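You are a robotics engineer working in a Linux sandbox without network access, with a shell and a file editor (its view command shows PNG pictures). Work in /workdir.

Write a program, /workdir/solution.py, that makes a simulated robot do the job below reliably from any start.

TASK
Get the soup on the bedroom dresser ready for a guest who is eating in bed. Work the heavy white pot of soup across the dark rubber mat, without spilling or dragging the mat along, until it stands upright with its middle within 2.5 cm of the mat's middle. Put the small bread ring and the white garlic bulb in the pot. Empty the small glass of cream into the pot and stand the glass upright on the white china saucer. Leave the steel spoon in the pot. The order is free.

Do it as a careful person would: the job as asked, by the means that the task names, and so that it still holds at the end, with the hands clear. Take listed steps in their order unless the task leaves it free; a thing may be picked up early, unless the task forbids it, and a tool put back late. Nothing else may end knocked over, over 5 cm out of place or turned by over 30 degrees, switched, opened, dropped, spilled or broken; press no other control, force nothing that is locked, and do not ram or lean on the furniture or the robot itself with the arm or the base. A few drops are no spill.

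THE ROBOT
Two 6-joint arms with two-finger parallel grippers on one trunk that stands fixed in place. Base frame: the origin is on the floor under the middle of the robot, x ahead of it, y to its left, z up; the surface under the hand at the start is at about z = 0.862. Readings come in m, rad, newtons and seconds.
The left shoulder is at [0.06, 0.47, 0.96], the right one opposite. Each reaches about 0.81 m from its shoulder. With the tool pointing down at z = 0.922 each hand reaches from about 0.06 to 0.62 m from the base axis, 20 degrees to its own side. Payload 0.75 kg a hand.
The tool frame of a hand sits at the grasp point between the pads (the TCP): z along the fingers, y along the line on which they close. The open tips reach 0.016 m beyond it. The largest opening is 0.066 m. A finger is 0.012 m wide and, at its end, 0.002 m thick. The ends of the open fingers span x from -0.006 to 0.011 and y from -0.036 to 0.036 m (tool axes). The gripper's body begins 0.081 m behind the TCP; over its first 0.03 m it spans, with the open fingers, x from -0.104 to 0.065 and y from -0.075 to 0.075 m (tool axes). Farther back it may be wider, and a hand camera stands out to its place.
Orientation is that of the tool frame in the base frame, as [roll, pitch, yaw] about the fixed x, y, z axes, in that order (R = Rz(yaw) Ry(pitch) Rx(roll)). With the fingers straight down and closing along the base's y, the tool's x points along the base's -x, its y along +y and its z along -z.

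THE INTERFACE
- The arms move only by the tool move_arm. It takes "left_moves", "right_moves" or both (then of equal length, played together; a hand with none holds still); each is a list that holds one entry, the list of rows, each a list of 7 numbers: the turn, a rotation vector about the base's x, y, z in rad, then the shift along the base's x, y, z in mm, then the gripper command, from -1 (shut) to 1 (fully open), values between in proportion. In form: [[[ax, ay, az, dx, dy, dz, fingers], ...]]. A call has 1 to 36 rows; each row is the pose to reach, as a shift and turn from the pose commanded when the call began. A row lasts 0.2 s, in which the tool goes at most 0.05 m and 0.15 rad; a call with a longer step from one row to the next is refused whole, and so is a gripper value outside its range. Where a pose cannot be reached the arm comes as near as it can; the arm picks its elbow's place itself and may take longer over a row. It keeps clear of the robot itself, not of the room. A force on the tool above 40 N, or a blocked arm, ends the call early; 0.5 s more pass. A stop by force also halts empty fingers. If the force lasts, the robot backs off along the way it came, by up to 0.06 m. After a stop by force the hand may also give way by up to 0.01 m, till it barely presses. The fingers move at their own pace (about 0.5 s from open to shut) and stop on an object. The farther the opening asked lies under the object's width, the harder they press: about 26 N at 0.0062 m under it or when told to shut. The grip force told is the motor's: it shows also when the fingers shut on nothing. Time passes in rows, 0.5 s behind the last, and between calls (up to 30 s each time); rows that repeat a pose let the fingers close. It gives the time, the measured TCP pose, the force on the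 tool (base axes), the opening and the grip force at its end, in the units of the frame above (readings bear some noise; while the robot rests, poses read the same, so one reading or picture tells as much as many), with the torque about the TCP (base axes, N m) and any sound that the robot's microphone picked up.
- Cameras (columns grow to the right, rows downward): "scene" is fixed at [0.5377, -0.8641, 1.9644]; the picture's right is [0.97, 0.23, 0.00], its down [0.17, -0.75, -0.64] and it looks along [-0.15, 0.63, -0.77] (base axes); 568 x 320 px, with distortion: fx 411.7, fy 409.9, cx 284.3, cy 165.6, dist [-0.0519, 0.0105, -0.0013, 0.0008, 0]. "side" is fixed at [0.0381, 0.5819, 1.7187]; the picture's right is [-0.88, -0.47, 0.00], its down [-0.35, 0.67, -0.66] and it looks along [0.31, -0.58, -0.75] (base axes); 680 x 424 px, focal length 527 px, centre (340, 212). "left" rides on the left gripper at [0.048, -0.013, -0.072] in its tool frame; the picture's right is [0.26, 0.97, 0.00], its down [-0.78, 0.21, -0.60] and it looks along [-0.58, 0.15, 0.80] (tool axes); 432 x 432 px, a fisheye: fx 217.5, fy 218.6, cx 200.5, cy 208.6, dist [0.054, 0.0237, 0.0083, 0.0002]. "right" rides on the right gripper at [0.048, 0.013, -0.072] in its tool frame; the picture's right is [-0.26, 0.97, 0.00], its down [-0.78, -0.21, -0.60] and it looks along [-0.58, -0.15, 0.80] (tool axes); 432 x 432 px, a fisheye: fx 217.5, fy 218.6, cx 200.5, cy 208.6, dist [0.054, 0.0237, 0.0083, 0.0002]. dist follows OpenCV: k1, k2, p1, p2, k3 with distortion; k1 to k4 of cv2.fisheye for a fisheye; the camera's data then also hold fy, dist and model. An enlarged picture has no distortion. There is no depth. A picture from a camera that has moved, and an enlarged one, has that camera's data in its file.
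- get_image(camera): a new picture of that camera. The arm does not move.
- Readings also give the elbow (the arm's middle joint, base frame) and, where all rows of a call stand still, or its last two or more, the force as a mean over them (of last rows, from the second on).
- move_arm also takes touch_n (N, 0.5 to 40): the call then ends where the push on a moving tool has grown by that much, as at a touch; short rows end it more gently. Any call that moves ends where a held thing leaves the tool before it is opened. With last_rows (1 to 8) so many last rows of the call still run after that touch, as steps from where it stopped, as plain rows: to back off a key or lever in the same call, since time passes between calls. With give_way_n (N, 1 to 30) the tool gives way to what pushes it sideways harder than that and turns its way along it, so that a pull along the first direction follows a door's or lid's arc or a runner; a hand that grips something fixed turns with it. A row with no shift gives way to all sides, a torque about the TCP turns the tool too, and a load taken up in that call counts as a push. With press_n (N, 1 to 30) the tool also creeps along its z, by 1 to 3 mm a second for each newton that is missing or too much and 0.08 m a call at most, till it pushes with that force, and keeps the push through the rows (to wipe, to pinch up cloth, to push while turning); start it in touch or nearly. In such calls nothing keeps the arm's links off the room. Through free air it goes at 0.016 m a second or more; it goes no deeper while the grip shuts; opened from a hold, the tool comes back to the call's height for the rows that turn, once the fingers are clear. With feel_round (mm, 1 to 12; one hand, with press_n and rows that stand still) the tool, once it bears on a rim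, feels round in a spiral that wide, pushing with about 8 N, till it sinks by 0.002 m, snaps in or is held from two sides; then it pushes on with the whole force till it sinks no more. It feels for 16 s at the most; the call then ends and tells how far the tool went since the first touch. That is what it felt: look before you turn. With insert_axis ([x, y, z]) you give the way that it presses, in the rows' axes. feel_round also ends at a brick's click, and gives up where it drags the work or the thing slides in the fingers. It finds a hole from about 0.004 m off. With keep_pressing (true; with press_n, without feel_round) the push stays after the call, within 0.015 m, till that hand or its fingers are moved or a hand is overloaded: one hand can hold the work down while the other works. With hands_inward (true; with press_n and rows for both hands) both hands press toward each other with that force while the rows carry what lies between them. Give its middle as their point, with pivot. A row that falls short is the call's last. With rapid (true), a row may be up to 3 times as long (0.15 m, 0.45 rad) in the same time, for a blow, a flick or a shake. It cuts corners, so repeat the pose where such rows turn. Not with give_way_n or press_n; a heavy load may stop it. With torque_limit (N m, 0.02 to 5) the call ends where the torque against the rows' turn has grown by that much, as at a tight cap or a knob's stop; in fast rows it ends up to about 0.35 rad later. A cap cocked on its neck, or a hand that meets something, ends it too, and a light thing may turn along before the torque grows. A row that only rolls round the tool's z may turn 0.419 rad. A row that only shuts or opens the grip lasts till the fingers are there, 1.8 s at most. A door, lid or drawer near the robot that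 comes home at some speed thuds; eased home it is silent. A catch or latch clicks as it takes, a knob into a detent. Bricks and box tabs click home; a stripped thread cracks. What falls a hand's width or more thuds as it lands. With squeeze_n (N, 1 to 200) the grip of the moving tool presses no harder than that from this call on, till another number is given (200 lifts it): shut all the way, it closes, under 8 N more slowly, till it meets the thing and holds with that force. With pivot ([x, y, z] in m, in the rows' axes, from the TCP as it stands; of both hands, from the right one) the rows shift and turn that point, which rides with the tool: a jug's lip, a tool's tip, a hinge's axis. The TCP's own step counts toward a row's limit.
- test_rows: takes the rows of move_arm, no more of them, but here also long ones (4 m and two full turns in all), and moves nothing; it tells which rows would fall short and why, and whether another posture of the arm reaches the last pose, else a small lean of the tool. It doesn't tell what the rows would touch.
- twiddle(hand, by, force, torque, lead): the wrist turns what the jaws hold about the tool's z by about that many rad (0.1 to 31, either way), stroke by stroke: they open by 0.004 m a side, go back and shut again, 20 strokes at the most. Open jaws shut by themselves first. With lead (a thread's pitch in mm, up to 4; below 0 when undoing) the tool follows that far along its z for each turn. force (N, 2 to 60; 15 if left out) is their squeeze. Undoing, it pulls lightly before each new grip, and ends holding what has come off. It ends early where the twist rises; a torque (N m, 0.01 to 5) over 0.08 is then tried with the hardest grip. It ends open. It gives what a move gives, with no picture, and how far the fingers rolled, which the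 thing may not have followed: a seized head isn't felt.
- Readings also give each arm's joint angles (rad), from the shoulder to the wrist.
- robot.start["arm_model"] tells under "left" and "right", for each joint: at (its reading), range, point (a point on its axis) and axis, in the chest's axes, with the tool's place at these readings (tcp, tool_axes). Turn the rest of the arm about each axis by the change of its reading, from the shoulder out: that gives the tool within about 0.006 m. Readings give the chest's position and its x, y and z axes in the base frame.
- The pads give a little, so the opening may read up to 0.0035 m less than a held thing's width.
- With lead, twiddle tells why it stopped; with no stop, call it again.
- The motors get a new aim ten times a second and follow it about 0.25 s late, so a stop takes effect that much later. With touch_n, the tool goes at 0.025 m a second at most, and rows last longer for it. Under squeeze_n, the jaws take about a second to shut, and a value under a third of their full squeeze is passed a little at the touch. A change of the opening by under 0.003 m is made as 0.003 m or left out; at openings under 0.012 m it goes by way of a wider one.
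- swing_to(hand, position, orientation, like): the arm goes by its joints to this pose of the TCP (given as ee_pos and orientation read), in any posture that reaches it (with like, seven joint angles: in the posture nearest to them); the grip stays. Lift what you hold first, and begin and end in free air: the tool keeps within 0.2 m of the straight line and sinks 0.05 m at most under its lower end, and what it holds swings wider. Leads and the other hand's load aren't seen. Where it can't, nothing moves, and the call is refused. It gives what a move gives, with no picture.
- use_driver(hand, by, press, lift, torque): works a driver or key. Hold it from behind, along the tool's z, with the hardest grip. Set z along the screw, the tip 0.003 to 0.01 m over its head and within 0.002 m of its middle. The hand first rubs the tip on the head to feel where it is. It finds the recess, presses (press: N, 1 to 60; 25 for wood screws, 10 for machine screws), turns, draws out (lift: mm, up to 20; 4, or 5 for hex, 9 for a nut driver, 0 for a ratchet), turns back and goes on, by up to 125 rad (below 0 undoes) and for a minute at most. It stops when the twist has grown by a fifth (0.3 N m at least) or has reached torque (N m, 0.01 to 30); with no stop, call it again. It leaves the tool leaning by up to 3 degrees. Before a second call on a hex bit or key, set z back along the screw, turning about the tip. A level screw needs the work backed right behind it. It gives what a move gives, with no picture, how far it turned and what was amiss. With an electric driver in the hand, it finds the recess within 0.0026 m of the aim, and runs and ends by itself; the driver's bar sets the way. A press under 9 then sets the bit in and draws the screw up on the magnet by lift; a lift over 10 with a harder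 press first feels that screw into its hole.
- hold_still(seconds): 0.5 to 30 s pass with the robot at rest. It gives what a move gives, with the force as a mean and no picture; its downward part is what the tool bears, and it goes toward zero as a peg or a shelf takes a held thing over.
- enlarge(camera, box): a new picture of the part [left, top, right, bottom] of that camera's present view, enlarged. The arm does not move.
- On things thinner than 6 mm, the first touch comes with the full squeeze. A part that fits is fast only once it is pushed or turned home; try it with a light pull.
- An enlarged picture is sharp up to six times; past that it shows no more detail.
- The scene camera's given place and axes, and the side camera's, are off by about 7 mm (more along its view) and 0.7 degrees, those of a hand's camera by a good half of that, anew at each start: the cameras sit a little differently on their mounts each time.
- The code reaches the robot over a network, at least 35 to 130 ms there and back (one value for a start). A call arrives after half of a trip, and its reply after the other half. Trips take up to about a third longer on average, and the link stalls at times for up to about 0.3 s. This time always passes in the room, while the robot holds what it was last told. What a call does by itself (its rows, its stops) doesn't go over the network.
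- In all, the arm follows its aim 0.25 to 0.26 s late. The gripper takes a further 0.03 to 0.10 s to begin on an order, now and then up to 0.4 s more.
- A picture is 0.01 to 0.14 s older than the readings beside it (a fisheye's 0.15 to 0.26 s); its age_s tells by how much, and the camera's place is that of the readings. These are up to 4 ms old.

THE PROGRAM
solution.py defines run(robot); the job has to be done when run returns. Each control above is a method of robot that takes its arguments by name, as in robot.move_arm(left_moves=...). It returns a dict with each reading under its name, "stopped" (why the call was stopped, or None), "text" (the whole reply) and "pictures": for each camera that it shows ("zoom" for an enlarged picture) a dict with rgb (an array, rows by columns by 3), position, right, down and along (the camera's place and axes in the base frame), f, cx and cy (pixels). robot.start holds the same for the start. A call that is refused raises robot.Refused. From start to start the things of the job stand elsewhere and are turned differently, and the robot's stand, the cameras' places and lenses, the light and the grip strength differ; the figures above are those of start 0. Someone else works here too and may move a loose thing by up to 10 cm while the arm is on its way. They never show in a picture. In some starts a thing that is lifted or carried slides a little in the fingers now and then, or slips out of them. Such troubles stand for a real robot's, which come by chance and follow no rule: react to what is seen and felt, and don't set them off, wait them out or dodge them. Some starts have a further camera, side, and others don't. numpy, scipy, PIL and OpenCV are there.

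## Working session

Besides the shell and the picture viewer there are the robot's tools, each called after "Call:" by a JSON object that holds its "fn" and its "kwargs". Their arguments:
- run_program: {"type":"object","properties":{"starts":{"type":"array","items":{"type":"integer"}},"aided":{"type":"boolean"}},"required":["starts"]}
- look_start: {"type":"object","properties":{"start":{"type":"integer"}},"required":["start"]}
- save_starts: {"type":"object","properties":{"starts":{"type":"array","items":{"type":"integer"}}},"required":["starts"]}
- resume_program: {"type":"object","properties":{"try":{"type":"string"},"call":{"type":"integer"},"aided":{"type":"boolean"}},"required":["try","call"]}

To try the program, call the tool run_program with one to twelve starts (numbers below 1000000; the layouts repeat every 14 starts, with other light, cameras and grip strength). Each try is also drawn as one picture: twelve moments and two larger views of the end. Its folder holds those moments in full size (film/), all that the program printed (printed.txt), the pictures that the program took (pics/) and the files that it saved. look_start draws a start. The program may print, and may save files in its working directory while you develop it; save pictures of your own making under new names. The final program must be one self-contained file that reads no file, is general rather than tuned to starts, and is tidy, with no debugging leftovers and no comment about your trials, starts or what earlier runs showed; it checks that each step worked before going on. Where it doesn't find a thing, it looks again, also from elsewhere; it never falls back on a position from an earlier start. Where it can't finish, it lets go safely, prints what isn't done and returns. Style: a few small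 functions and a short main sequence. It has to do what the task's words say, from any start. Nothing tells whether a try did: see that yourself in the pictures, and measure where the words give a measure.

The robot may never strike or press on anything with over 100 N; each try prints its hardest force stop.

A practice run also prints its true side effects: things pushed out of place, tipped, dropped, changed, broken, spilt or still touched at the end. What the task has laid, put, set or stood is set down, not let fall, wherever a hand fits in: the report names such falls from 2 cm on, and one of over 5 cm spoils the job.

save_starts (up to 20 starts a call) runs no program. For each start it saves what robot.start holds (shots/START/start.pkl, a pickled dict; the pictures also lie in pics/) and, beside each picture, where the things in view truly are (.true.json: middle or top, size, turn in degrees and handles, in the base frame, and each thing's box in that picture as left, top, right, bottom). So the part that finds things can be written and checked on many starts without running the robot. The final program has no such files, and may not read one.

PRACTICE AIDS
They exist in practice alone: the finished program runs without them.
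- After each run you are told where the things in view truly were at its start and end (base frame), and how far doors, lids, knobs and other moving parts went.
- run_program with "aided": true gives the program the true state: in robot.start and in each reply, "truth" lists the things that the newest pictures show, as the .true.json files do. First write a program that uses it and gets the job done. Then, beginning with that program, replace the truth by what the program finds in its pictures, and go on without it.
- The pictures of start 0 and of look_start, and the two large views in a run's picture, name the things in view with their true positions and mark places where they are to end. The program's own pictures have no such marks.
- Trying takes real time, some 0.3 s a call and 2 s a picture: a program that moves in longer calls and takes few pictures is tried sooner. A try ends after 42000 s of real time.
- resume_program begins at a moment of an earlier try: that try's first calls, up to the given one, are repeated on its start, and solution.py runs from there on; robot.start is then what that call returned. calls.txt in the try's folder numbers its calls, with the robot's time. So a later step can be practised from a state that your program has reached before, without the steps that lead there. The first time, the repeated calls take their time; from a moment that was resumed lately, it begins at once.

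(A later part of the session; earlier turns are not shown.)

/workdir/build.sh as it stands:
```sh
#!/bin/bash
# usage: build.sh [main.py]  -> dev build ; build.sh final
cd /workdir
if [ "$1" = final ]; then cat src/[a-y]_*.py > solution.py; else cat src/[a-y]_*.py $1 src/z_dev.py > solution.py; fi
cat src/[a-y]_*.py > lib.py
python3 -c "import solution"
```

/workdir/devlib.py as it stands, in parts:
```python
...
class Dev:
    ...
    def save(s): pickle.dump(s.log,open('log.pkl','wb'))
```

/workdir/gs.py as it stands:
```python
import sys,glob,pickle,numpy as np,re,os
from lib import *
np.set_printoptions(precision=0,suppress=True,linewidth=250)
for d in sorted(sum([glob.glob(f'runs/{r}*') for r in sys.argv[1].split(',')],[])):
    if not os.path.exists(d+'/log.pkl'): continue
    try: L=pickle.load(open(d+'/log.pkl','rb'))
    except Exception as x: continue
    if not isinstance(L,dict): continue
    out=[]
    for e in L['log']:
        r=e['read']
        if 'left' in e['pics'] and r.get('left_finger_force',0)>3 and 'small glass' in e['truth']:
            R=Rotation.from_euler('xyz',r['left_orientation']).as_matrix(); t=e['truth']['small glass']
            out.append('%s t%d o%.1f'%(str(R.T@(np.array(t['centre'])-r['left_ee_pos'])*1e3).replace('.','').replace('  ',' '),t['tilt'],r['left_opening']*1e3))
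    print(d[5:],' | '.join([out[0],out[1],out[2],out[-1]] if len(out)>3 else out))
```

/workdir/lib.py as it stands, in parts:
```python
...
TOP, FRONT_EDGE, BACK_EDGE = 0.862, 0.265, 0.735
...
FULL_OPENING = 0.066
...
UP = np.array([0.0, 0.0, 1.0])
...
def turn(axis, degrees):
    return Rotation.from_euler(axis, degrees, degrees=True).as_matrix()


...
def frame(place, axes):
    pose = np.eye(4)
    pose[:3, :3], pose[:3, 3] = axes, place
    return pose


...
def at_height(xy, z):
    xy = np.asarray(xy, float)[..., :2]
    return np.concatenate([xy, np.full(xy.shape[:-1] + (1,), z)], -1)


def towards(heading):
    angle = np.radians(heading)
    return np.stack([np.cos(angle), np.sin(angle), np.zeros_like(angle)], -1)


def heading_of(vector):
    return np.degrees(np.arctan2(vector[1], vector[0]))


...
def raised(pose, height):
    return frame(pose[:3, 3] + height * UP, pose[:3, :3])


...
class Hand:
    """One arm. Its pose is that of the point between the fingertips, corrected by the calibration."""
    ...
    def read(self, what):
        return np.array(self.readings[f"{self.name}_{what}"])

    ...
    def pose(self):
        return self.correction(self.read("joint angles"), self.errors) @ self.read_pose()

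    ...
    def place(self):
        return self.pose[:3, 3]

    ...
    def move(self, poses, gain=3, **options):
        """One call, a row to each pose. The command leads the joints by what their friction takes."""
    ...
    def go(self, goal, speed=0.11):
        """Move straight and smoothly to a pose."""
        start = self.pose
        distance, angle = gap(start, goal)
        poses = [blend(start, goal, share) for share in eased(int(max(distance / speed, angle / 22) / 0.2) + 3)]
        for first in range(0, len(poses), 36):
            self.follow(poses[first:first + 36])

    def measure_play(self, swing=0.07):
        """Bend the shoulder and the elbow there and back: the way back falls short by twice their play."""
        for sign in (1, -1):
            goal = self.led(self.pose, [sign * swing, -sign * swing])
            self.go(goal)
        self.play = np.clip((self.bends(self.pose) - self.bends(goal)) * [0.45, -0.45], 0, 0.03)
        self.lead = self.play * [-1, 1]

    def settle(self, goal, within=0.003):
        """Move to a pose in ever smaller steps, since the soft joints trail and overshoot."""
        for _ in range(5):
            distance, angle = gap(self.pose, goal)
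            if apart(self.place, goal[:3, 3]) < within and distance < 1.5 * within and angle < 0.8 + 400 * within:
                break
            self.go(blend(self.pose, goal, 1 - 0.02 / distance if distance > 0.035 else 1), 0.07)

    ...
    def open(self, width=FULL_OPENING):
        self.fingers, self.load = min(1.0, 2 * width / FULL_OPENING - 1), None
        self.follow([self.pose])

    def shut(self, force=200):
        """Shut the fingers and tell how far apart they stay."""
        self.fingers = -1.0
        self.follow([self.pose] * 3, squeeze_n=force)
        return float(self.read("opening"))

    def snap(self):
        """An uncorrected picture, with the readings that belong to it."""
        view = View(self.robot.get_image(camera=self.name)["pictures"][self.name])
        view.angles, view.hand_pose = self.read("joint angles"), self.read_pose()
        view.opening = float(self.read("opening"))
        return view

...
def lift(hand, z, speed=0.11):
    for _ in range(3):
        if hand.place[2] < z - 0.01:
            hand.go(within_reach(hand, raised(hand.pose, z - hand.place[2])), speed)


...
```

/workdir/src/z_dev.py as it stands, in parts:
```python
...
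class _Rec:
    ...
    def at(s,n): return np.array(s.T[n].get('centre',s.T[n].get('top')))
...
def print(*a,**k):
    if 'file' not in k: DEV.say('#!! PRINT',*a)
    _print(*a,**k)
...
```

```bash
cd /workdir && cat src/c_plan.py src/d_setup.py
```

```text
# ---------------------------------------------------------------- choosing poses

# Drums that cover each thing: how far ahead of its place, radius, height.
BULK = {MAT: [], POT: [(0, POT_RADIUS, 0.089), (-0.088, 0.03, 0.072), (0.088, 0.03, 0.072)],
        TANK: [(0, TANK_RADIUS, TANK_TOP - TOP), (0, 0.094, 0.1), (-0.06, 0.068, 0.085), (0.095, 0.02, 0.295)],
        SAUCER: [(0, SAUCER_RADIUS, 0.018)], GLASS: [(0, GLASS_RADIUS, GLASS_HEIGHT + 0.004)],
        GARLIC: [(0, 0.024, 0.044)], RING: [(0, 0.023, 0.011)], SPOON: [(0, 0.03, 0.008)]}


def twist(hand, pose):
    """About how far the wrist is rolled at this pose."""
    return (heading_of(pose[:3, 1]) - hand.heading_to(hand.arm(pose)[1]) + 90) % 360 - 180


def reach_left(hand, pose):
    """How far the arm is from being stretched; below zero too if the wrist is straight or near its stops."""
    elbow, wrist = hand.arm(pose)
    bend = np.degrees(np.arccos(unit(wrist - elbow) @ pose[:3, 2]))
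    spare_angle = min(bend - 10, 118 - bend, 150 - abs(twist(hand, pose)))
    return min(0.592 - np.linalg.norm(wrist - hand.shoulder), spare_angle / 500)


def body_spheres(hand, pose, opening):
    """Middles and radii of spheres that cover the fingers, the gripper with its cameras, and the forearm."""
    rail = list(itertools.product((-0.022, 0.024), np.linspace(-0.075, 0.075, 5), (-0.097, -0.127)))
    bracket = list(itertools.product((-0.11, -0.06), (-0.025, 0.025), (-0.118, -0.16)))
    corners = np.vstack([finger_corners(-1, opening), finger_corners(1, opening), rail, bracket])
    camera = apply(pose, [[0.052, -hand.side * 0.013, -0.093]])
    elbow, wrist = hand.arm(pose)
    links = np.vstack([np.linspace(apply(pose, [0, 0, -0.14]), wrist, 4), np.linspace(wrist, elbow, 12)])
    radii = np.r_[np.zeros(len(corners)), 0.014, np.full(len(links), 0.035)]
    return np.vstack([apply(pose, corners), camera, links]), radii


def room_left(hand, pose, obstacles, opening):
    """The least distance from the hand and forearm to upright drums (x, y, radius, top)."""
    points, radii = body_spheres(hand, pose, opening)
    beside, above = apart(points[:, None], obstacles) - obstacles[:, 2], points[:, 2:] - obstacles[:, 3]
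    outside = np.hypot(np.maximum(beside, 0), np.maximum(above, 0))
    return np.min(outside + np.minimum(np.maximum(beside, above), 0) - radii[:, None], initial=1.0)


def drums_of(kind, pose):
    return [[*apply(pose, [ahead, 0, 0])[:2], radius, TOP + height] for ahead, radius, height in BULK[kind]]


def obstacles_but(hand, *kinds):
    drums = [row for kind, pose in hand.known.items() if kind not in kinds for row in drums_of(kind, pose)]
    return np.reshape(drums, (-1, 4))


def without_things(view, known, kinds):
    for kind in set(kinds) & set(known):
        for x, y, radius, top in drums_of(kind, known[kind]):
            view = view.without(drum([x, y], radius + 0.003, TOP, top))
    return view


def clutter_round(hand, kind):
    """Low drums wherever the last picture shows neither wood nor the mat near a thing."""
    view = without_things(hand.view, hand.known, hand.known)
    points = grid(hand.known[kind][:3, 3], 0.07, 0.007, TOP)
    covered = (view.sample(view.tint, points) > 0.13) | (view.sample(view.light, points) < -0.8)
    off_mat = np.any(np.abs(apply(np.linalg.inv(hand.known[MAT]), points)[:, :2]) > MAT_HALF + 0.015, 1)
    return np.reshape([[x, y, 0.003, TOP + 0.03] for x, y, _ in points[covered & off_mat]], (-1, 4))


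def choose(hand, poses, obstacles, opening=FULL_OPENING):
    """The first of these poses with ample reach and room, else the one with the most."""
    margins = [min(reach_left(hand, raised(pose, 0.02)), room_left(hand, pose, obstacles, opening), 0.017)
               for pose in poses]
    if max(margins) < -0.004:
        raise Trouble(f"the {hand.name} hand has no reach or no room there")
    return poses[int(np.argmax(margins))]


def within_reach(hand, pose):
    """The pose, drawn in towards the shoulder if the arm would be overstretched."""
    out = apply(pose, [0, 0, -WRIST_TO_TIP]) - hand.shoulder
    excess = max(0.0, np.linalg.norm(out[:2]) - np.sqrt(0.576 ** 2 - out[2] ** 2))
    return frame(pose[:3, 3] - excess * unit(at_height(out, 0)), pose[:3, :3])


def lift(hand, z, speed=0.11):
    for _ in range(3):
        if hand.place[2] < z - 0.01:
            hand.go(within_reach(hand, raised(hand.pose, z - hand.place[2])), speed)


def travel(hand, goal, z=TOP + 0.155, speed=0.11):
    """Go to a pose over the top of what stands on the dresser."""
    if apart(hand.place, within_reach(hand, goal)[:3, 3]) > 0.02 or gap(hand.pose, goal)[1] > 10:
        lift(hand, z, speed)
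        if abs(twist(hand, goal) - twist(hand, hand.pose)) > 120:
            hand.go(within_reach(hand, frame(hand.place, pointing(hand.heading_to(hand.place), 15))), speed)
        hand.go(within_reach(hand, raised(goal, max(0.0, z - goal[2, 3]))), speed)
    hand.settle(within_reach(hand, goal), 0.02 if goal[2, 3] > z else 0.008)


# ---------------------------------------------------------------- getting ready and looking round

def lookouts(hand):
    """Poses from which the camera sees the mat and this hand's side of the dresser."""
    return [frame([x, hand.side * y, z], pointing(hand.side * heading, lean))
            for x, y, z, heading, lean in ((0.27, 0.17, 1.16, -15, 25), (0.42, 0.13, 1.10, -20, 32),
                                           (0.27, 0.28, 1.15, 0, 25), (0.24, 0.05, 1.10, -10, 25))]


def park(hand):
    travel(hand, frame([0.25, hand.side * 0.35, 1.16], pointing(-hand.side * 30)), TOP + 0.19)


def calibrate(hand):
    """Picture the mat from several poses, fit the hand's errors and note the mat's (x, y, heading)."""
    hand.go(lookouts(hand)[0])
    hand.measure_play()
    for lookout in lookouts(hand):
        hand.errors = np.zeros(12)
        travel(hand, lookout)
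        raws = [hand.snap()]
        hand.wood = wood_colour(raws[0])
        view = hand.look(raws[0])
        score, mat, heading = locate(view, MAT, [0.48, 0.0], [0.15, 0.35])
        if score < MAT.least:
            continue
        pot = locate(view, POT, mat, 0.17)[1]
        for aside, reach, z, lean, spin in ((0, 0.44, 1.10, 20, 70), (0, 0.44, 1.10, 20, 0), (0, 0.44, 1.10, 20, -70),
                                            (12, 0.47, 1.06, 20, -60), (-12, 0.30, 1.05, 25, 0)):
            way = hand.heading_to(mat) - hand.side * aside
            hand.go(frame(at_height(hand.shoulder + reach * towards(way), z), pointing(way, lean, -hand.side * spin)))
            raws.append(hand.snap())
        hand.mat, quality = fit_errors(hand, raws, np.r_[mat[:2], heading], pot)
        if quality > 0.3:
            park(hand)
            return
    raise Trouble("the mat is not found")


def align(first, second):
    """Turn the two waists' errors until both hands see the mat at one place, and tell its pose."""
    sweeps = [np.cross(hand.model["axis"][0], at_height(hand.mat, 0) - hand.shoulder)[:2] for hand in (first, second)]
    angles = np.linalg.solve(np.c_[sweeps[0], -sweeps[1]], second.mat[:2] - first.mat[:2])
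    first.errors[0] += angles[0]
    second.errors[0] += angles[1]
    heading = first.mat[2] + np.degrees(angles[0]) * first.model["axis"][0][2]
    return frame(at_height(first.mat[:2] + angles[0] * sweeps[0], TOP), turn("z", heading))


LOOKALIKES = {MAT: [POT], RING: [POT], GLASS: [POT, TANK, SAUCER], SAUCER: [POT, TANK],
              GARLIC: [POT, SAUCER, GLASS, SPOON], SPOON: [POT, SAUCER, GLASS, GARLIC]}


def spot(hand, kind, middle, half):
    """Look for a thing from where the hand is, and note its pose if it is seen."""
    hand.view = hand.look()
    pose = find(without_things(hand.view, hand.known, LOOKALIKES.get(kind, [])), kind, middle, half)
    if pose is not None:
        hand.known[kind] = pose
    return pose


def sightings(hand, kind):
    """The poses at which a thing shows from one lookout after another."""
    for lookout in lookouts(hand):
        travel(hand, lookout)
        pose = spot(hand, kind, [0.5, hand.side * 0.21], [0.23, 0.37])
        if pose is not None:
            yield pose


def seek(hand, kind):
    for pose in sightings(hand, kind):
        return pose
    raise Trouble(f"the {kind.name} is not found")


def look_round(hand):
    """Note where the things on this hand's side stand, so as to keep clear of them."""
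    if hand.side > 0:
        travel(hand, frame([0.2, 0.3, 1.16], pointing(10, 38)))
        spot(hand, TANK, [0.5, 0.35], 0.25)
    for kind in (POT, SAUCER, GLASS) if hand.side > 0 else (GARLIC, RING):
        next(sightings(hand, kind), None)


def look_closely(hand, kind, viewpoint, speed=0.11):
    """Go to the viewpoint that belongs to a thing's pose, till a look from there finds it still in that pose.

    If it does not show, seek it from afar and come back to a higher viewpoint."""
    last_seen = [hand.known[kind]] if kind in hand.known else []
    for misses, before in enumerate(itertools.chain(last_seen, sightings(hand, kind))):
        for _ in range(3):
            travel(hand, raised(viewpoint(before), 0.025 * misses), speed=speed)
            now = spot(hand, kind, before[:3, 3], 0.11)
            if now is None:
                break
            if np.less(gap(now, before), (0.02, 10)).all():
                return now
            before = now
    raise Trouble(f"the {kind.name} is not found")


def hover(hand, kind, goal):
    """Stop just over a goal for a last look, since someone may have moved the thing meanwhile."""
    hand.settle(raised(goal, 0.045), 0.004)
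    before = hand.known[kind][:3, 3]
    score, now, _ = locate(hand.look(), kind, before, 0.04)
    if score < 0.5 * kind.least or apart(now, before) > 0.015:
        raise Trouble(f"the {kind.name} is no longer in its place")


def look_at_pot(hand, speed=0.11, aside=0.0):
    """Look down into the pot; from aside if what the hand holds would hide it."""
    def viewpoint(pot):
        way = hand.heading_to(pot[:3, 3]) + hand.side * 15
        place = pot[:3, 3] + turn("z", way) @ [-0.045, hand.side * aside, 0]
        return frame(at_height(place, POT_RIM + 0.095), pointing(way, 30))

    return look_closely(hand, POT, viewpoint, speed)
```

```bash
cd /workdir && cat runs/025_start60/printed.txt; cat > solution.py <<'EOF'
import numpy as np
from scipy.spatial.transform import Rotation
def show(robot,r,tag):
    im=robot.get_image(camera='left')
    t=[t for t in im.get('truth',[]) if t['name']=='small glass']
    R=Rotation.from_euler('xyz',r['left_orientation']).as_matrix()
    print(tag,r['t'],r['left_ee_pos'],r['left_opening'],r['left_finger_force'],r['left_wrist_force'],r.get('stopped'),
      [(x['centre'],x.get('tilt'),np.round(R.T@(np.array(x['centre'])-r['left_ee_pos'])*1e3,1).tolist()) for x in t])
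def run(robot):
    r=robot.start
    show(robot,r,'start')
    for k in range(5):
        r=robot.move_arm(left_moves=[[[0,0,0,0,0,25*s,-1] for s in (.15,.5,.85,1)]])
        show(robot,r,k)
EOF
```

```text
pour_cream: the left hand was stopped in row 6 (left hand): the held thing left the tool; the commanded pose is now the measured one
pour_cream: the glass is not found
pour_cream: the glass is not found
pour_cream: the glass is not found
Not done: pour cream
stand_glass: the glass is not found
stand_glass: the glass is not found
stand_glass: the glass is not found
stand_glass: the glass is not found
Not done: stand glass
lay_spoon_aside: the right hand was stopped in row 4 (right hand): the held thing left the tool; the commanded pose is now the measured one
```

Call:
{"fn": "resume_program", "kwargs": {"try": "025_start60", "call": 47, "aided": true}}

```text
start 60: the program ran to its end; ended at 92 s after 11 calls; force stops 0; side effects: small glass tipped; spilled 39 ml or g; something was spilt; picture: runs/026_start60/film.png
truly, at the start (base frame, m): small enamel pot middle [0.42, 0.03, 0.908], turned 0.0 degrees; bar mat middle [0.42, -0.05, 0.864], turned -90.0 degrees; hard bread ring middle [0.367, -0.314, 0.867], turned 31.0 degrees; small pot top [0.42, 0.03, 0.87], turned 0.0 degrees; garlic middle [0.437, -0.278, 0.882], turned -90.0 degrees; small glass middle [0.379, 0.204, 0.89], turned -139.0 degrees; saucer top [0.638, 0.18, 0.866], turned -92.0 degrees; soup spoon middle [0.591, -0.067, 0.866], turned -90.0 degrees; humidifier dial middle [0.375, 0.42, 0.906], turned to 0.0 degrees (shut 0.0, open 90.0); air humidifier middle [0.494, 0.4, 1.009], turned -90.0 degrees; lid middle [0.6, 0.55, 1.055], turned -90.0 degrees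; desk fan vanes middle [0.531, -0.71, 1.082], turned to 0.0 degrees (shut 0.0, open 180.0); phone charging pad middle [0.528, -0.5, 0.867], turned -90.0 degrees; bottle of soft water middle [0.6, 0.55, 0.961], turned -90.0 degrees; battery charger middle [0.525, -0.3, 0.877], turned -90.0 degrees; desk fan speed dial middle [0.515, -0.71, 0.909], turned to 0.0 degrees (shut 0.0, open 120.0)
truly, at the end (base frame, m): small enamel pot middle [0.42, 0.03, 0.908], turned 0.0 degrees; bar mat middle [0.42, -0.05, 0.864], turned -90.0 degrees; hard bread ring middle [0.367, -0.314, 0.867], turned 31.0 degrees; small pot top [0.42, 0.03, 0.87], turned 0.0 degrees; garlic middle [0.437, -0.278, 0.882], turned -90.0 degrees; small glass middle [0.43, 0.161, 0.882], turned -130.0 degrees; saucer top [0.638, 0.18, 0.866], turned -92.0 degrees; soup spoon middle [0.591, -0.067, 0.866], turned -90.0 degrees; humidifier dial middle [0.375, 0.42, 0.906], turned to 0.0 degrees (shut 0.0, open 90.0); air humidifier middle [0.494, 0.4, 1.009], turned -90.0 degrees; saucer middle [0.638, 0.18, 0.872], turned -92.0 degrees; left dresser top drawer middle [0.423, 0.245, 0.705], slid to 0.0 (shut 0.0, open 0.3); air humidifier cord middle [0.668, 0.328, 0.899]; air humidifier plug middle [0.716, 0.3, 1.032], turned -90.0 degrees; bottle of soft water middle [0.6, 0.55, 0.961], turned -90.0 degrees; battery charger middle [0.525, -0.3, 0.877], turned -90.0 degrees
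truly, parts that move: humidifier dial turns from 0 (shut) to 90 (open) degrees: 0 at the start, 0 to 0 on the way, 0 at the end; desk fan vanes turns from 0 (shut) to 180 (open) degrees: 0 at the start, 0 to 0 on the way, 0 at the end; desk fan speed dial turns from 0 (shut) to 120 (open) degrees: 0 at the start, 0 to 0 on the way, 0 at the end; battery charger left spring contact slides from 0 (shut) to 4 (open) mm: -0 at the start, -0 to -0 on the way, -0 at the end; battery charger middle spring contact slides from 0 (shut) to 4 (open) mm: -0 at the start, -0 to -0 on the way, -0 at the end; battery charger right spring contact slides from 0 (shut) to 4 (open) mm: -0 at the start, -0 to -0 on the way, -0 at the end; left dresser top drawer slides from 0 (shut) to 300 (open) mm: 0 at the start, 0 to 0 on the way, 0 at the end
start 85.0 [0.3769, 0.2055, 0.9061] 0.0409 25.5 [1.3, -2.3, -0.3] None [([0.379, 0.204, 0.89], 0, [5.9, 0.3, 15.2])]
0 86.5 [0.3762, 0.2063, 0.9262] 0.0409 25.6 [1.2, 0.5, -13.3] None [([0.378, 0.205, 0.91], 0, [6.1, 0.3, 15.2])]
1 87.9 [0.3769, 0.2056, 0.9512] 0.0426 0.0 [1.3, -1.8, -10.7] None [([0.405, 0.186, 0.894], 46, [-1.4, 3.4, 66.6])]
2 89.0 [0.3775, 0.2051, 0.9536] 0.0 21.8 [2.6, -1.9, 3.3] stopped in row 1 (left hand): the held thing left the tool; the commanded pose is now the measured one [([0.43, 0.161, 0.882], 85, [-23.4, 0.3, 96.3])]
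3 90.4 [0.3759, 0.2062, 0.9666] 0.0 21.8 [0.9, 0.2, -8.9] None [([0.43, 0.161, 0.882], 85, [-22.2, 0.5, 107.9])]
4 91.8 [0.3768, 0.2059, 0.9907] 0.0 22.0 [2.1, 0.1, -9.2] None [([0.43, 0.161, 0.882], 85, [-10.0, 0.5, 128.7])]
```

```bash
cd /workdir && grep -h '#R' runs/0{17,18,19,20,21,22}_start47/log.txt | cut -c1-150; python3 gs.py 012,013,014,015,023 | cut -c1-170
```

```text
#R 0.006 0.022 tip [ 5.5577  2.4999 19.8251] open 0.0376 0.0369
#R 0.006 0.016 tip [ 3.6316  2.7013 11.9356] open 0.0372 0.0365
#R 0.006 0.028 tip [ 7.0142  2.6491 31.5579] open 0.0395 0.0391
#R 0.006 0.034 tip [ 5.4109  2.0479 36.0645] open 0.0407 0.0399
#R 0.006 0.04 tip [ 4.0999  1.3419 41.0063] open 0.0414 0.041
#R 0 0.022 tip [-1.057   3.0402 19.8979] open 0.0376 0.0372
#R 0 0.016 tip [ 1.5947  2.8625 15.1881] open 0.0369 0.0365
#R 0 0.028 tip [ 0.9813  2.1495 29.4041] open 0.0391 0.0388
#R 0 0.034 tip [-0.2612  2.1677 36.7022] open 0.0407 0.0399
#R 0 0.04 tip [-0.1297  2.5226 41.4786] open 0.0414 0.0407
#R -0.006 0.022 tip [-6.4681  2.9896 20.2099] open 0.0376 0.0372
#R -0.006 0.016 tip [-5.9614  2.2357 15.0113] open 0.0369 0.0361
#R -0.006 0.028 tip [-6.7931  1.8402 28.8007] open 0.0391 0.0388
#R -0.006 0.034 tip [-4.979   1.653  35.8257] open 0.0403 0.0399
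#R -0.006 0.04 tip [-5.9879  1.8575 40.0837] open 0.0414 0.0407
012_start18 [3 1 6] t0 o38.9 | [3 1 7] t2 o38.9 | [3 1 6] t1 o38.2 | [ 3 -1 3] t0 o36.7
012_start24 [ 2 -3 4] t1 o39.1 | [ 3 -3 3] t2 o38.4 | [ 4 -4 -2] t4 o36.1 | [ 2 -1 -3] t6 o35.9
012_start25 [-1 -4 -1] t1 o38.4 | [ 8 -6 6] t1 o39.6 | [ 7 -6 7] t1 o39.4 | [ 7 -2 8] t1 o39.2
012_start3 [ 4 -2 1] t1 o37.1 | [ 5 -4 1] t0 o37.1 | [ 6 -5 1] t0 o37.1 | [ 6 -1 1] t0 o37.1
013_start19 [ -3 -10 -1] t1 o36.6 | [ 0 -12 -2] t1 o36.6 | [ -2 -13 -5] t5 o35.5 | [ 2 -10 -5] t2 o35.9
013_start22 [9 3 9] t1 o38.3 | [ 7 6 10] t2 o38.3 | [8 6 8] t1 o36.8 | [5 4 7] t1 o36.8
013_start23 [ 1 -6 5] t0 o39.5 | [ 1 -7 7] t1 o39.5 | [ 1 -7 7] t0 o39.3 | [ 2 -5 5] t0 o39.2
014_start28 [6 5 9] t1 o36.9 | [ 4 10 9] t2 o36.9 | [ 5 10 8] t0 o36.7 | [2 7 9] t0 o36.7
014_start30 [12 6 3] t0 o38.0 | [11 8 4] t1 o38.0 | [12 7 4] t0 o37.8 | [10 8 4] t0 o37.8
014_start31 [ 1 -2 3] t0 o37.4 | [ 4 -4 3] t1 o37.4 | [ 5 -4 2] t0 o37.4 | [ 5 -1 3] t0 o37.1
014_start32 [5 0 6] t0 o38.8 | [5 0 8] t2 o38.8 | [5 1 7] t0 o38.8 | [ 5 -0 6] t0 o38.8
014_start33 [ 2 -10 -2] t0 o36.8 | [ 5 -12 -5] t4 o36.2 | [ 6 -12 -5] t4 o35.8 | [11 -9 -6] t0 o35.8
014_start34 [ 3 -6 4] t1 o38.5 | [ 4 -11  4] t0 o38.5 | [ 5 -10  5] t1 o38.2 | [ 4 -6 3] t0 o37.8
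014_start35 [7 5 4] t0 o38.4 | [9 5 5] t1 o38.4 | [8 4 6] t0 o38.1 | [8 8 6] t0 o37.8
015_start29 [ 5 -3 2] t1 o38.5 | [ 6 -5 1] t1 o38.5 | [ 7 -5 2] t0 o38.5 | [ 7 -3 1] t1 o38.5
015_start36 [10 4 10] t1 o39.1 | [10 5 10] t2 o38.4 | [11 6 8] t3 o37.2 | [8 4 7] t0 o37.2
015_start37 [-4 -6 5] t0 o37.8 | [-5 -6 7] t2 o37.8 | [-5 -6 7] t1 o37.6 | [-3 -6 4] t0 o37.3
015_start38 [ 7 -2 5] t1 o39.2 | [ 8 -4 5] t1 o39.2 | [ 8 -4 5] t0 o39.0 | [ 8 -1 4] t1 o39.0
015_start39 [ 2 -4 -0] t1 o38.4 | [ 4 -6 -2] t0 o38.4 | [ 5 -6 -2] t1 o38.4 | [ 4 -2 -1] t0 o38.0
015_start40 [3 0 3] t1 o39.4 | [3 2 2] t1 o39.4 | [4 1 1] t1 o38.6 | [3 1 1] t0 o38.6
015_start41 [7 5 5] t0 o37.5 | [8 3 6] t4 o37.0 | [9 4 6] t3 o37.0 | [7 7 5] t1 o37.0
023_start24 [ 1 -2 13] t1 o40.7 | [ 1 -4 14] t1 o39.6 | [ 1 -4 14] t1 o39.3 | [ 0 -2 13] t0 o39.1
023_start25 [ 3 -3 12] t1 o41.2 | [ 6 -6 9] t1 o40.4 | [ 7 -5 9] t2 o40.2 | [ 5 -2 11] t1 o40.0
023_start3 [ 2 -3 11] t1 o38.8 | [ 4 -5 10] t0 o38.8 | [ 4 -5 10] t1 o38.4 | [ 4 -2 10] t0 o38.4
023_start30 [12 5 13] t1 o40.5 | [11 7 14] t1 o40.5 | [ 8 7 13] t0 o37.8 | [ 5 8 10] t1 o37.0
023_start33 [ -1 -10  9] t0 o38.4 | [ 3 -13  8] t0 o38.4 | [ -1 -13  1] t4 o36.8 | [ 5 -10  1] t0 o36.8
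023_start36 [ 8 4 18] t0 o40.7 | [ 7 6 19] t2 o40.7 | [ 7 6 19] t0 o40.7 | [ 4 4 18] t0 o40.7
023_start41 [10 4 9] t0 o38.2 | [11 3 11] t1 o38.2 | [11 3 10] t0 o38.0 | [10 7 11] t1 o38.0
023_start47 [ -0 -11  9] t0 o38.4 | [ 4 -13  8] t1 o38.4 | [ 2 -13  6] t2 o38.0 | [ 5 -10  3] t1 o37.2grep: runs/018_start47/log.txt: No such file or directory
grep: runs/019_start47/log.txt: No such file or directory
grep: runs/020_start47/log.txt: No such file or directory
grep: runs/021_start47/log.txt: No such file or directory
```

```bash
cd /workdir && ls runs/026_start60/pics | tail -14; cat mont.py; python3 - <<'EOF'
from PIL import Image
import glob
fs=sorted(glob.glob('/workdir/runs/026_start60/pics/*_left.png'))[-6:-2]
ims=[Image.open(f) for f in fs]
W=Image.new('RGB',(432*len(ims),432))
for i,im in enumerate(ims): W.paste(im,(432*i,0))
W.save('/workdir/view/m26.png'); print(fs)
EOF
```

```text
061_left.json
061_left.png
063_left.json
063_left.png
065_left.json
065_left.png
068_left.json
068_left.png
070_left.json
070_left.png
072_left.json
072_left.png
import pickle,sys,numpy as np,cv2
def mont(ims,cols):
    h=max(i.shape[0] for i in ims);w=max(i.shape[1] for i in ims)
    rows=(len(ims)+cols-1)//cols
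    M=np.zeros((rows*h,cols*w,3),np.uint8)
    for k,i in enumerate(ims): M[k//cols*h:k//cols*h+i.shape[0],k%cols*w:k%cols*w+i.shape[1]]=i
    return M
if __name__=='__main__':
    cam=sys.argv[1]; out=sys.argv[2]; cols=int(sys.argv[3])
    ims=[]
    for s in sys.argv[4:]:
        st=pickle.load(open(f'shots/{s}/start.pkl','rb'))
        if cam not in st['pictures']: continue
        im=st['pictures'][cam]['rgb'][:,:,::-1].copy()
        cv2.putText(im,s,(5,20),0,0.7,(0,255,255),2); ims.append(im)
    cv2.imwrite(out,mont(ims,cols))
['/workdir/runs/026_start60/pics/061_left.png', '/workdir/runs/026_start60/pics/063_left.png', '/workdir/runs/026_start60/pics/065_left.png', '/workdir/runs/026_start60/pics/068_left.png']
```

```bash
cd /workdir && python3 - <<'EOF'
import re
s=open('st47.py').read()
m=re.search(r'robot.start.setdefault\(.*\n',s).group(0)
open('st60.py','w').write('''
def setup60(robot):
    readings, known = dict(robot.start), {}
    '''+m+'''    h=Hand(robot,"left",readings,known)
    h.play=np.array([.012,.012]); h.lead=np.array([.006,0.])
    return h
def gt(h,tag=''):
    h.snap(); t=DEV.T['small glass']; d=turn('z',-WAY)@(np.array(t['centre'])-OFF-h.place)*1e3
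    print(tag,'t',h.readings['t'],'tipz %.0f'%((h.place[2]-Z0)*1e3),'glass-tip',np.round(d,1).tolist(),'tilt',t.get('tilt'),'o',h.read('opening'),h.read('finger_force'),h.readings['stopped'])
def begin(robot):
    global WAY,OFF,Z0
    h=setup60(robot); p0=h.pose; Z0=p0[2,3]-.03
    WAY=heading_of(p0[:3,1])-90
    h.snap(); OFF=DEV.at('small glass')-(p0[:3,3]-.002*UP)
    lift(h,TOP+.16); h.measure_play(); h.settle(raised(p0,.04))
    return h,p0
def grip_at(p0,ahead,z,lean):
    p=at_height(DEV.at('small glass')-OFF,Z0)
    R=turn('z',WAY)@turn('y',30-lean)@turn('z',-WAY)@p0[:3,:3]
    return frame(p+ahead*towards(WAY)+z*UP,R)
''')
open('pg4.py','w').write('''
def run(robot):
    h,p0=begin(robot)
    for lean in (30,42):
      for z in (.012,.022):
        for ahead in (0,.008,.014,.020,.026):
            h.settle(grip_at(p0,ahead,z,lean),.002)
            a=h.shut(4); b=h.shut(200); gt(h,(lean,z,ahead,a))
            h.open(b+.006); h.open()
''')
EOF
cat st60.py pg4.py > /tmp/m.py; ./build.sh /tmp/m.py
```

```text
(no output)
```

Call:
{"fn": "resume_program", "kwargs": {"try": "025_start60", "call": 45, "aided": true}}

```text
start 60: the program ran to its end; ended at 280 s after 138 calls; force stops 0; side effects: none; picture: runs/027_start60/film.png
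truly, at the start (base frame, m): small enamel pot middle [0.42, 0.03, 0.908], turned 0.0 degrees; bar mat middle [0.42, -0.05, 0.864], turned -90.0 degrees; hard bread ring middle [0.367, -0.314, 0.867], turned 31.0 degrees; small pot top [0.42, 0.03, 0.87], turned 0.0 degrees; garlic middle [0.437, -0.278, 0.882], turned -90.0 degrees; small glass middle [0.379, 0.204, 0.89], turned -139.0 degrees; saucer top [0.638, 0.18, 0.866], turned -92.0 degrees; soup spoon middle [0.591, -0.067, 0.866], turned -90.0 degrees; humidifier dial middle [0.375, 0.42, 0.906], turned to 0.0 degrees (shut 0.0, open 90.0); air humidifier middle [0.494, 0.4, 1.009], turned -90.0 degrees; lid middle [0.6, 0.55, 1.055], turned -90.0 degrees; desk fan vanes middle [0.531, -0.71, 1.082], turned to 0.0 degrees (shut 0.0, open 180.0); phone charging pad middle [0.528, -0.5, 0.867], turned -90.0 degrees; bottle of soft water middle [0.6, 0.55, 0.961], turned -90.0 degrees; battery charger middle [0.525, -0.3, 0.877], turned -90.0 degrees; desk fan speed dial middle [0.515, -0.71, 0.909], turned to 0.0 degrees (shut 0.0, open 120.0)
truly, at the end (base frame, m): small enamel pot middle [0.42, 0.03, 0.908], turned 0.0 degrees; bar mat middle [0.42, -0.05, 0.864], turned -90.0 degrees; hard bread ring middle [0.367, -0.314, 0.867], turned 31.0 degrees; garlic middle [0.437, -0.278, 0.882], turned -90.0 degrees; small glass middle [0.383, 0.2, 0.89], turned -149.0 degrees; saucer top [0.638, 0.18, 0.866], turned -92.0 degrees; soup spoon middle [0.591, -0.067, 0.866], turned -90.0 degrees; left dresser top drawer middle [0.423, 0.245, 0.705], slid to 0.0 (shut 0.0, open 0.3); air humidifier middle [0.494, 0.4, 1.009], turned -90.0 degrees; humidifier dial middle [0.375, 0.42, 0.906], turned to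 0.0 degrees (shut 0.0, open 90.0); saucer middle [0.638, 0.18, 0.872], turned -92.0 degrees; air humidifier cord middle [0.668, 0.328, 0.899]; air humidifier plug middle [0.716, 0.3, 1.032], turned -90.0 degrees; bottle of soft water middle [0.6, 0.55, 0.961], turned -90.0 degrees; battery charger middle [0.525, -0.3, 0.877], turned -90.0 degrees; battery charger right spring contact middle [0.566, -0.319, 0.888], slid to -0.0 (shut 0.0, open 0.004)
truly, parts that move: humidifier dial turns from 0 (shut) to 90 (open) degrees: 0 at the start, 0 to 0 on the way, 0 at the end; desk fan vanes turns from 0 (shut) to 180 (open) degrees: 0 at the start, 0 to 0 on the way, 0 at the end; desk fan speed dial turns from 0 (shut) to 120 (open) degrees: 0 at the start, 0 to 0 on the way, 0 at the end; battery charger left spring contact slides from 0 (shut) to 4 (open) mm: -0 at the start, -0 to -0 on the way, -0 at the end; battery charger middle spring contact slides from 0 (shut) to 4 (open) mm: -0 at the start, -0 to -0 on the way, -0 at the end; battery charger right spring contact slides from 0 (shut) to 4 (open) mm: -0 at the start, -0 to -0 on the way, -0 at the end; left dresser top drawer slides from 0 (shut) to 300 (open) mm: 0 at the start, 0 to 0 on the way, 0 at the end
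(30, 0.012, 0, 0.0376) t 99.3 tipz 10 glass-tip [0.3, 0.4, 18.3] tilt 0 o 0.0367 26.1 None
(30, 0.012, 0.008, 0.037) t 107.5 tipz 10 glass-tip [-6.5, 0.2, 18.2] tilt 0 o 0.0363 26.9 None
(30, 0.012, 0.014, 0.0349) t 116.0 tipz 12 glass-tip [-17.2, 0.4, 16.5] tilt 0 o 0.0344 27.0 None
(30, 0.012, 0.02, 0.0344) t 124.9 tipz 11 glass-tip [-19.2, 0.1, 17.4] tilt 0 o 0.0338 26.7 None
(30, 0.012, 0.026, 0.034) t 135.7 tipz 12 glass-tip [-26.0, -0.3, 16.4] tilt 0 o 0.0334 26.8 None
(30, 0.022, 0, 0.0395) t 145.7 tipz 22 glass-tip [0.9, 1.0, 5.8] tilt 0 o 0.0389 26.4 None
(30, 0.022, 0.008, 0.0382) t 154.6 tipz 22 glass-tip [-9.2, 0.1, 5.9] tilt 0 o 0.0376 26.6 None
(30, 0.022, 0.014, 0.0367) t 163.0 tipz 22 glass-tip [-13.7, -0.3, 6.3] tilt 0 o 0.0363 27.1 None
(30, 0.022, 0.02, 0.0359) t 172.9 tipz 20 glass-tip [-19.3, 0.3, 7.6] tilt 0 o 0.0355 26.5 None
(30, 0.022, 0.026, 0.0355) t 182.2 tipz 22 glass-tip [-27.0, 0.1, 6.1] tilt 0 o 0.0349 27.0 None
(42, 0.012, 0, 0.0367) t 193.2 tipz 10 glass-tip [2.9, -0.6, 18.4] tilt 0 o 0.0361 27.2 None
(42, 0.012, 0.008, 0.0372) t 202.3 tipz 14 glass-tip [-8.7, -1.1, 13.8] tilt 0 o 0.0363 27.6 None
(42, 0.012, 0.014, 0.0351) t 211.2 tipz 11 glass-tip [-14.5, -0.9, 16.9] tilt 0 o 0.0347 27.3 None
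(42, 0.012, 0.02, 0.0338) t 219.4 tipz 12 glass-tip [-21.1, -0.7, 16.5] tilt 0 o 0.0334 26.9 None
(42, 0.012, 0.026, 0.0332) t 229.0 tipz 11 glass-tip [-27.0, -1.0, 16.8] tilt 1 o 0.0323 26.0 None
(42, 0.022, 0, 0.038) t 239.4 tipz 23 glass-tip [1.4, -0.2, 5.3] tilt 0 o 0.0374 27.7 None
(42, 0.022, 0.008, 0.0378) t 248.5 tipz 23 glass-tip [-8.3, 0.0, 4.9] tilt 0 o 0.0372 25.8 None
(42, 0.022, 0.014, 0.0363) t 258.8 tipz 20 glass-tip [-14.7, -0.9, 8.2] tilt 0 o 0.0355 26.2 None
(42, 0.022, 0.02, 0.0353) t 267.8 tipz 21 glass-tip [-18.9, -0.2, 6.7] tilt 1 o 0.0347 26.0 None
(42, 0.022, 0.026, 0.0344) t 276.1 tipz 22 glass-tip [-28.0, -0.7, 5.8] tilt 1 o 0.0334 24.9 None
```

```bash
cd /workdir && cat > pg5.py <<'EOF'
def run(robot):
    h,p0=begin(robot)
    g=grip_at(p0,*GRIP)
    h.settle(g,.002)
    a=h.shut(4); b=h.shut(200); gt(h,GRIP)
    try:
        lift(h,h.place[2]+.03,.04); gt(h,'lift1')
        lift(h,TOP+.155,.07); gt(h,'lift2')
        h.go(frame(h.place+[0,-.05,0],h.pose[:3,:3]),.07); gt(h,'side')
        h.go(frame(h.place+[0,.05,0],h.pose[:3,:3]),.07); gt(h,'back')
    except Trouble as t: print(t); gt(h,'trouble')
EOF
cat > rg.sh <<'EOF'
#!/bin/bash
(cat st60.py; echo "GRIP=($1)"; cat ${2:-pg5.py}) > /tmp/m.py; ./build.sh /tmp/m.py
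EOF
chmod +x rg.sh; ./rg.sh .02,.012,30
```

```text
(no output)
```

Call:
{"fn": "resume_program", "kwargs": {"try": "025_start60", "call": 45, "aided": true}}

```text
start 60: the program ran to its end; ended at 110 s after 22 calls; force stops 0; side effects: small glass is still touched; picture: runs/028_start60/film.png
truly, at the start (base frame, m): small enamel pot middle [0.42, 0.03, 0.908], turned 0.0 degrees; bar mat middle [0.42, -0.05, 0.864], turned -90.0 degrees; hard bread ring middle [0.367, -0.314, 0.867], turned 31.0 degrees; small pot top [0.42, 0.03, 0.87], turned 0.0 degrees; garlic middle [0.437, -0.278, 0.882], turned -90.0 degrees; small glass middle [0.379, 0.204, 0.89], turned -139.0 degrees; saucer top [0.638, 0.18, 0.866], turned -92.0 degrees; soup spoon middle [0.591, -0.067, 0.866], turned -90.0 degrees; humidifier dial middle [0.375, 0.42, 0.906], turned to 0.0 degrees (shut 0.0, open 90.0); air humidifier middle [0.494, 0.4, 1.009], turned -90.0 degrees; lid middle [0.6, 0.55, 1.055], turned -90.0 degrees; desk fan vanes middle [0.531, -0.71, 1.082], turned to 0.0 degrees (shut 0.0, open 180.0); phone charging pad middle [0.528, -0.5, 0.867], turned -90.0 degrees; bottle of soft water middle [0.6, 0.55, 0.961], turned -90.0 degrees; battery charger middle [0.525, -0.3, 0.877], turned -90.0 degrees; desk fan speed dial middle [0.515, -0.71, 0.909], turned to 0.0 degrees (shut 0.0, open 120.0)
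truly, at the end (base frame, m): small enamel pot middle [0.42, 0.03, 0.908], turned 0.0 degrees; bar mat middle [0.42, -0.05, 0.864], turned -90.0 degrees; hard bread ring middle [0.367, -0.314, 0.867], turned 31.0 degrees; garlic middle [0.437, -0.278, 0.882], turned -90.0 degrees; small glass middle [0.39, 0.195, 1.046], turned -139.0 degrees; saucer top [0.638, 0.18, 0.866], turned -92.0 degrees; soup spoon middle [0.591, -0.067, 0.866], turned -90.0 degrees; air humidifier middle [0.494, 0.4, 1.009], turned -90.0 degrees; humidifier dial middle [0.375, 0.42, 0.906], turned to 0.0 degrees (shut 0.0, open 90.0); saucer middle [0.638, 0.18, 0.872], turned -92.0 degrees; air humidifier plug middle [0.716, 0.3, 1.032], turned -90.0 degrees; air humidifier cord middle [0.668, 0.328, 0.899]; left dresser top drawer middle [0.423, 0.245, 0.705], slid to 0.0 (shut 0.0, open 0.3); battery charger middle [0.525, -0.3, 0.877], turned -90.0 degrees; bottle of soft water middle [0.6, 0.55, 0.961], turned -90.0 degrees; battery charger right spring contact middle [0.566, -0.319, 0.888], slid to -0.0 (shut 0.0, open 0.004)
truly, parts that move: humidifier dial turns from 0 (shut) to 90 (open) degrees: 0 at the start, 0 to 0 on the way, 0 at the end; desk fan vanes turns from 0 (shut) to 180 (open) degrees: 0 at the start, 0 to 0 on the way, 0 at the end; desk fan speed dial turns from 0 (shut) to 120 (open) degrees: 0 at the start, 0 to 0 on the way, 0 at the end; left dresser top drawer slides from 0 (shut) to 300 (open) mm: 0 at the start, 0 to 0 on the way, 0 at the end; battery charger right spring contact slides from 0 (shut) to 4 (open) mm: -0 at the start, -0 to -0 on the way, -0 at the end; battery charger middle spring contact slides from 0 (shut) to 4 (open) mm: -0 at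 the start, -0 to -0 on the way, -0 at the end
(0.02, 0.012, 30) t 99.5 tipz 11 glass-tip [-21.2, 0.6, 17.4] tilt 0 o 0.034 26.7 None
lift1 t 102.8 tipz 40 glass-tip [-20.6, 0.1, 17.8] tilt 2 o 0.034 27.1 None
lift2 t 105.8 tipz 157 glass-tip [-20.5, 0.9, 17.8] tilt 2 o 0.034 27.1 None
side t 107.8 tipz 174 glass-tip [-20.3, 0.4, 16.3] tilt 1 o 0.034 26.5 None
back t 109.8 tipz 168 glass-tip [-20.0, 0.7, 16.4] tilt 1 o 0.034 26.7 None
```

```bash
cd /workdir && sleep 1; echo ok
```

```text
ok
```

```bash
cd /workdir && ./rg.sh 0,.03,30
```

```text
(no output)
```

Call:
{"fn": "resume_program", "kwargs": {"try": "025_start60", "call": 45, "aided": true}}

```text
start 60: the program ran to its end; ended at 109 s after 22 calls; force stops 0; side effects: small glass is still touched; picture: runs/029_start60/film.png
truly, at the start (base frame, m): small enamel pot middle [0.42, 0.03, 0.908], turned 0.0 degrees; bar mat middle [0.42, -0.05, 0.864], turned -90.0 degrees; hard bread ring middle [0.367, -0.314, 0.867], turned 31.0 degrees; small pot top [0.42, 0.03, 0.87], turned 0.0 degrees; garlic middle [0.437, -0.278, 0.882], turned -90.0 degrees; small glass middle [0.379, 0.204, 0.89], turned -139.0 degrees; saucer top [0.638, 0.18, 0.866], turned -92.0 degrees; soup spoon middle [0.591, -0.067, 0.866], turned -90.0 degrees; humidifier dial middle [0.375, 0.42, 0.906], turned to 0.0 degrees (shut 0.0, open 90.0); air humidifier middle [0.494, 0.4, 1.009], turned -90.0 degrees; lid middle [0.6, 0.55, 1.055], turned -90.0 degrees; desk fan vanes middle [0.531, -0.71, 1.082], turned to 0.0 degrees (shut 0.0, open 180.0); phone charging pad middle [0.528, -0.5, 0.867], turned -90.0 degrees; bottle of soft water middle [0.6, 0.55, 0.961], turned -90.0 degrees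; battery charger middle [0.525, -0.3, 0.877], turned -90.0 degrees; desk fan speed dial middle [0.515, -0.71, 0.909], turned to 0.0 degrees (shut 0.0, open 120.0)
truly, at the end (base frame, m): small enamel pot middle [0.42, 0.03, 0.908], turned 0.0 degrees; bar mat middle [0.42, -0.05, 0.864], turned -90.0 degrees; hard bread ring middle [0.367, -0.314, 0.867], turned 31.0 degrees; small pot top [0.42, 0.03, 0.87], turned 0.0 degrees; garlic middle [0.437, -0.278, 0.882], turned -90.0 degrees; small glass middle [0.387, 0.197, 1.03], turned -139.0 degrees; saucer top [0.638, 0.18, 0.866], turned -92.0 degrees; soup spoon middle [0.591, -0.067, 0.866], turned -90.0 degrees; air humidifier middle [0.494, 0.4, 1.009], turned -90.0 degrees; humidifier dial middle [0.375, 0.42, 0.906], turned to 0.0 degrees (shut 0.0, open 90.0); saucer middle [0.638, 0.18, 0.872], turned -92.0 degrees; air humidifier plug middle [0.716, 0.3, 1.032], turned -90.0 degrees; left dresser top drawer middle [0.423, 0.245, 0.705], slid to 0.0 (shut 0.0, open 0.3); air humidifier cord middle [0.668, 0.328, 0.899]; battery charger middle [0.525, -0.3, 0.877], turned -90.0 degrees; bottle of soft water middle [0.6, 0.55, 0.961], turned -90.0 degrees
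truly, parts that move: humidifier dial turns from 0 (shut) to 90 (open) degrees: 0 at the start, 0 to 0 on the way, 0 at the end; desk fan vanes turns from 0 (shut) to 180 (open) degrees: 0 at the start, 0 to 0 on the way, 0 at the end; desk fan speed dial turns from 0 (shut) to 120 (open) degrees: 0 at the start, 0 to 0 on the way, 0 at the end; left dresser top drawer slides from 0 (shut) to 300 (open) mm: 0 at the start, 0 to 0 on the way, 0 at the end; battery charger right spring contact slides from 0 (shut) to 4 (open) mm: -0 at the start, -0 to -0 on the way, -0 at the end; battery charger middle spring contact slides from 0 (shut) to 4 (open) mm: -0 at the start, -0 to -0 on the way, -0 at the end
(0, 0.03, 30) t 99.0 tipz 26 glass-tip [1.6, 0.3, 1.8] tilt 0 o 0.0399 26.7 None
lift1 t 102.4 tipz 56 glass-tip [2.0, 1.4, 1.1] tilt 1 o 0.0399 26.9 None
lift2 t 105.2 tipz 158 glass-tip [2.8, 1.1, 1.3] tilt 1 o 0.0399 26.4 None
side t 107.1 tipz 174 glass-tip [1.8, 1.0, 1.5] tilt 1 o 0.0399 26.8 None
back t 109.1 tipz 167 glass-tip [1.8, 0.6, 1.5] tilt 0 o 0.0399 26.4 None
```

```bash
cd /workdir && cat > pg6.py <<'EOF'
def run(robot):
    h,p0=begin(robot)
    for G in GRIP:
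      for d in (.002,.004):
        g=grip_at(p0,*G)
        h.settle(g,.002)
        a=h.shut(4); b=h.shut(200)
        try:
            lift(h,h.place[2]+.035,.04); gt(h,G)
            h.fingers=2*(b+d)/FULL_OPENING-1
            h.move([h.pose]*3); gt(h,'   loose %g'%d)
            h.shut(); gt(h,'   shut')
        except Trouble as t: print(t); gt(h,'trouble')
        if DEV.T['small glass']['tilt']>30: return
        h.go(raised(h.pose,.891-DEV.at('small glass')[2]),.03)
        h.open(h.read('opening')+.006); h.open(); h.snap()
EOF
./rg.sh "(.02,.012,30),(.026,.012,30),(.02,.012,42),(.014,.012,30),(.02,.02,30),(.006,.012,30),(.006,.022,30),(0,.022,30),(0,.03,30)" pg6.py
```

```text
(no output)
```

Call:
{"fn": "resume_program", "kwargs": {"try": "025_start60", "call": 45, "aided": true}}

```text
start 60: the program ran to its end; ended at 143 s after 50 calls; force stops 0; side effects: small glass tipped; spilled 39 ml or g; something was spilt; picture: runs/030_start60/film.png
truly, at the start (base frame, m): small enamel pot middle [0.42, 0.03, 0.908], turned 0.0 degrees; bar mat middle [0.42, -0.05, 0.864], turned -90.0 degrees; hard bread ring middle [0.367, -0.314, 0.867], turned 31.0 degrees; small pot top [0.42, 0.03, 0.87], turned 0.0 degrees; garlic middle [0.437, -0.278, 0.882], turned -90.0 degrees; small glass middle [0.379, 0.204, 0.89], turned -139.0 degrees; saucer top [0.638, 0.18, 0.866], turned -92.0 degrees; soup spoon middle [0.591, -0.067, 0.866], turned -90.0 degrees; humidifier dial middle [0.375, 0.42, 0.906], turned to 0.0 degrees (shut 0.0, open 90.0); air humidifier middle [0.494, 0.4, 1.009], turned -90.0 degrees; lid middle [0.6, 0.55, 1.055], turned -90.0 degrees; desk fan vanes middle [0.531, -0.71, 1.082], turned to 0.0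 degrees (shut 0.0, open 180.0); phone charging pad middle [0.528, -0.5, 0.867], turned -90.0 degrees; bottle of soft water middle [0.6, 0.55, 0.961], turned -90.0 degrees; battery charger middle [0.525, -0.3, 0.877], turned -90.0 degrees; desk fan speed dial middle [0.515, -0.71, 0.909], turned to 0.0 degrees (shut 0.0, open 120.0)
truly, at the end (base frame, m): small enamel pot middle [0.42, 0.03, 0.908], turned 0.0 degrees; bar mat middle [0.42, -0.05, 0.864], turned -90.0 degrees; hard bread ring middle [0.367, -0.314, 0.867], turned 31.0 degrees; garlic middle [0.437, -0.278, 0.882], turned -90.0 degrees; small glass middle [0.35, 0.215, 0.882], turned -110.0 degrees; saucer top [0.638, 0.18, 0.866], turned -92.0 degrees; soup spoon middle [0.591, -0.067, 0.866], turned -90.0 degrees; air humidifier middle [0.494, 0.4, 1.009], turned -90.0 degrees; left dresser top drawer middle [0.423, 0.245, 0.705], slid to -0.0 (shut 0.0, open 0.3); humidifier dial middle [0.375, 0.42, 0.906], turned to 0.0 degrees (shut 0.0, open 90.0); saucer middle [0.638, 0.18, 0.872], turned -92.0 degrees; air humidifier cord middle [0.668, 0.328, 0.899]; air humidifier plug middle [0.716, 0.3, 1.032], turned -90.0 degrees; bottle of soft water middle [0.6, 0.55, 0.961], turned -90.0 degrees; battery charger middle [0.525, -0.3, 0.877], turned -90.0 degrees; battery charger right spring contact middle [0.566, -0.319, 0.888], slid to -0.0 (shut 0.0, open 0.004)
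truly, parts that move: humidifier dial turns from 0 (shut) to 90 (open) degrees: 0 at the start, 0 to 0 on the way, 0 at the end; desk fan vanes turns from 0 (shut) to 180 (open) degrees: 0 at the start, 0 to 0 on the way, 0 at the end; desk fan speed dial turns from 0 (shut) to 120 (open) degrees: 0 at the start, 0 to 0 on the way, 0 at the end; left dresser top drawer slides from 0 (shut) to 300 (open) mm: 0 at the start, 0 to 0 on the way, -0 at the end; battery charger right spring contact slides from 0 (shut) to 4 (open) mm: -0 at the start, -0 to -0 on the way, -0 at the end
(0.02, 0.012, 30) t 102.8 tipz 47 glass-tip [-19.9, 0.6, 16.3] tilt 1 o 0.0342 26.9 None
   loose 0.002 t 104.8 tipz 49 glass-tip [-21.2, 0.6, -20.6] tilt 0 o 0.0363 0.0 None
   shut t 106.4 tipz 49 glass-tip [-24.3, -0.5, -21.0] tilt 1 o 0.0328 27.7 None
(0.02, 0.012, 30) t 121.2 tipz 46 glass-tip [-18.4, 1.1, 16.8] tilt 2 o 0.0349 26.4 None
   loose 0.004 t 122.6 tipz 48 glass-tip [-17.1, 0.1, -19.6] tilt 1 o 0.0393 0.8 None
   shut t 124.2 tipz 48 glass-tip [-17.1, -0.2, -19.7] tilt 1 o 0.0389 28.2 None
(0.026, 0.012, 30) t 139.8 tipz 44 glass-tip [-23.3, 0.2, 20.2] tilt 2 o 0.0338 26.4 None
   loose 0.002 t 141.8 tipz 46 glass-tip [-55.3, -18.1, -25.8] tilt 86 o 0.0357 0.1 None
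   shut t 143.4 tipz 46 glass-tip [-54.6, -18.7, -25.8] tilt 87 o 0.0 21.9 None
```

```bash
cd /workdir && sed -i 's/for d in (.002,.004)/for d in (.002,)/' pg6.py && ./rg.sh "(.004,.022,30),(.004,.016,30),(.008,.022,30),(.008,.016,30),(0,.016,30),(0,.022,30),(.004,.016,42),(.008,.016,42),(.004,.016,15),(.004,.03,30),(0,.03,30)" pg6.py
```

```text
(no output)
```

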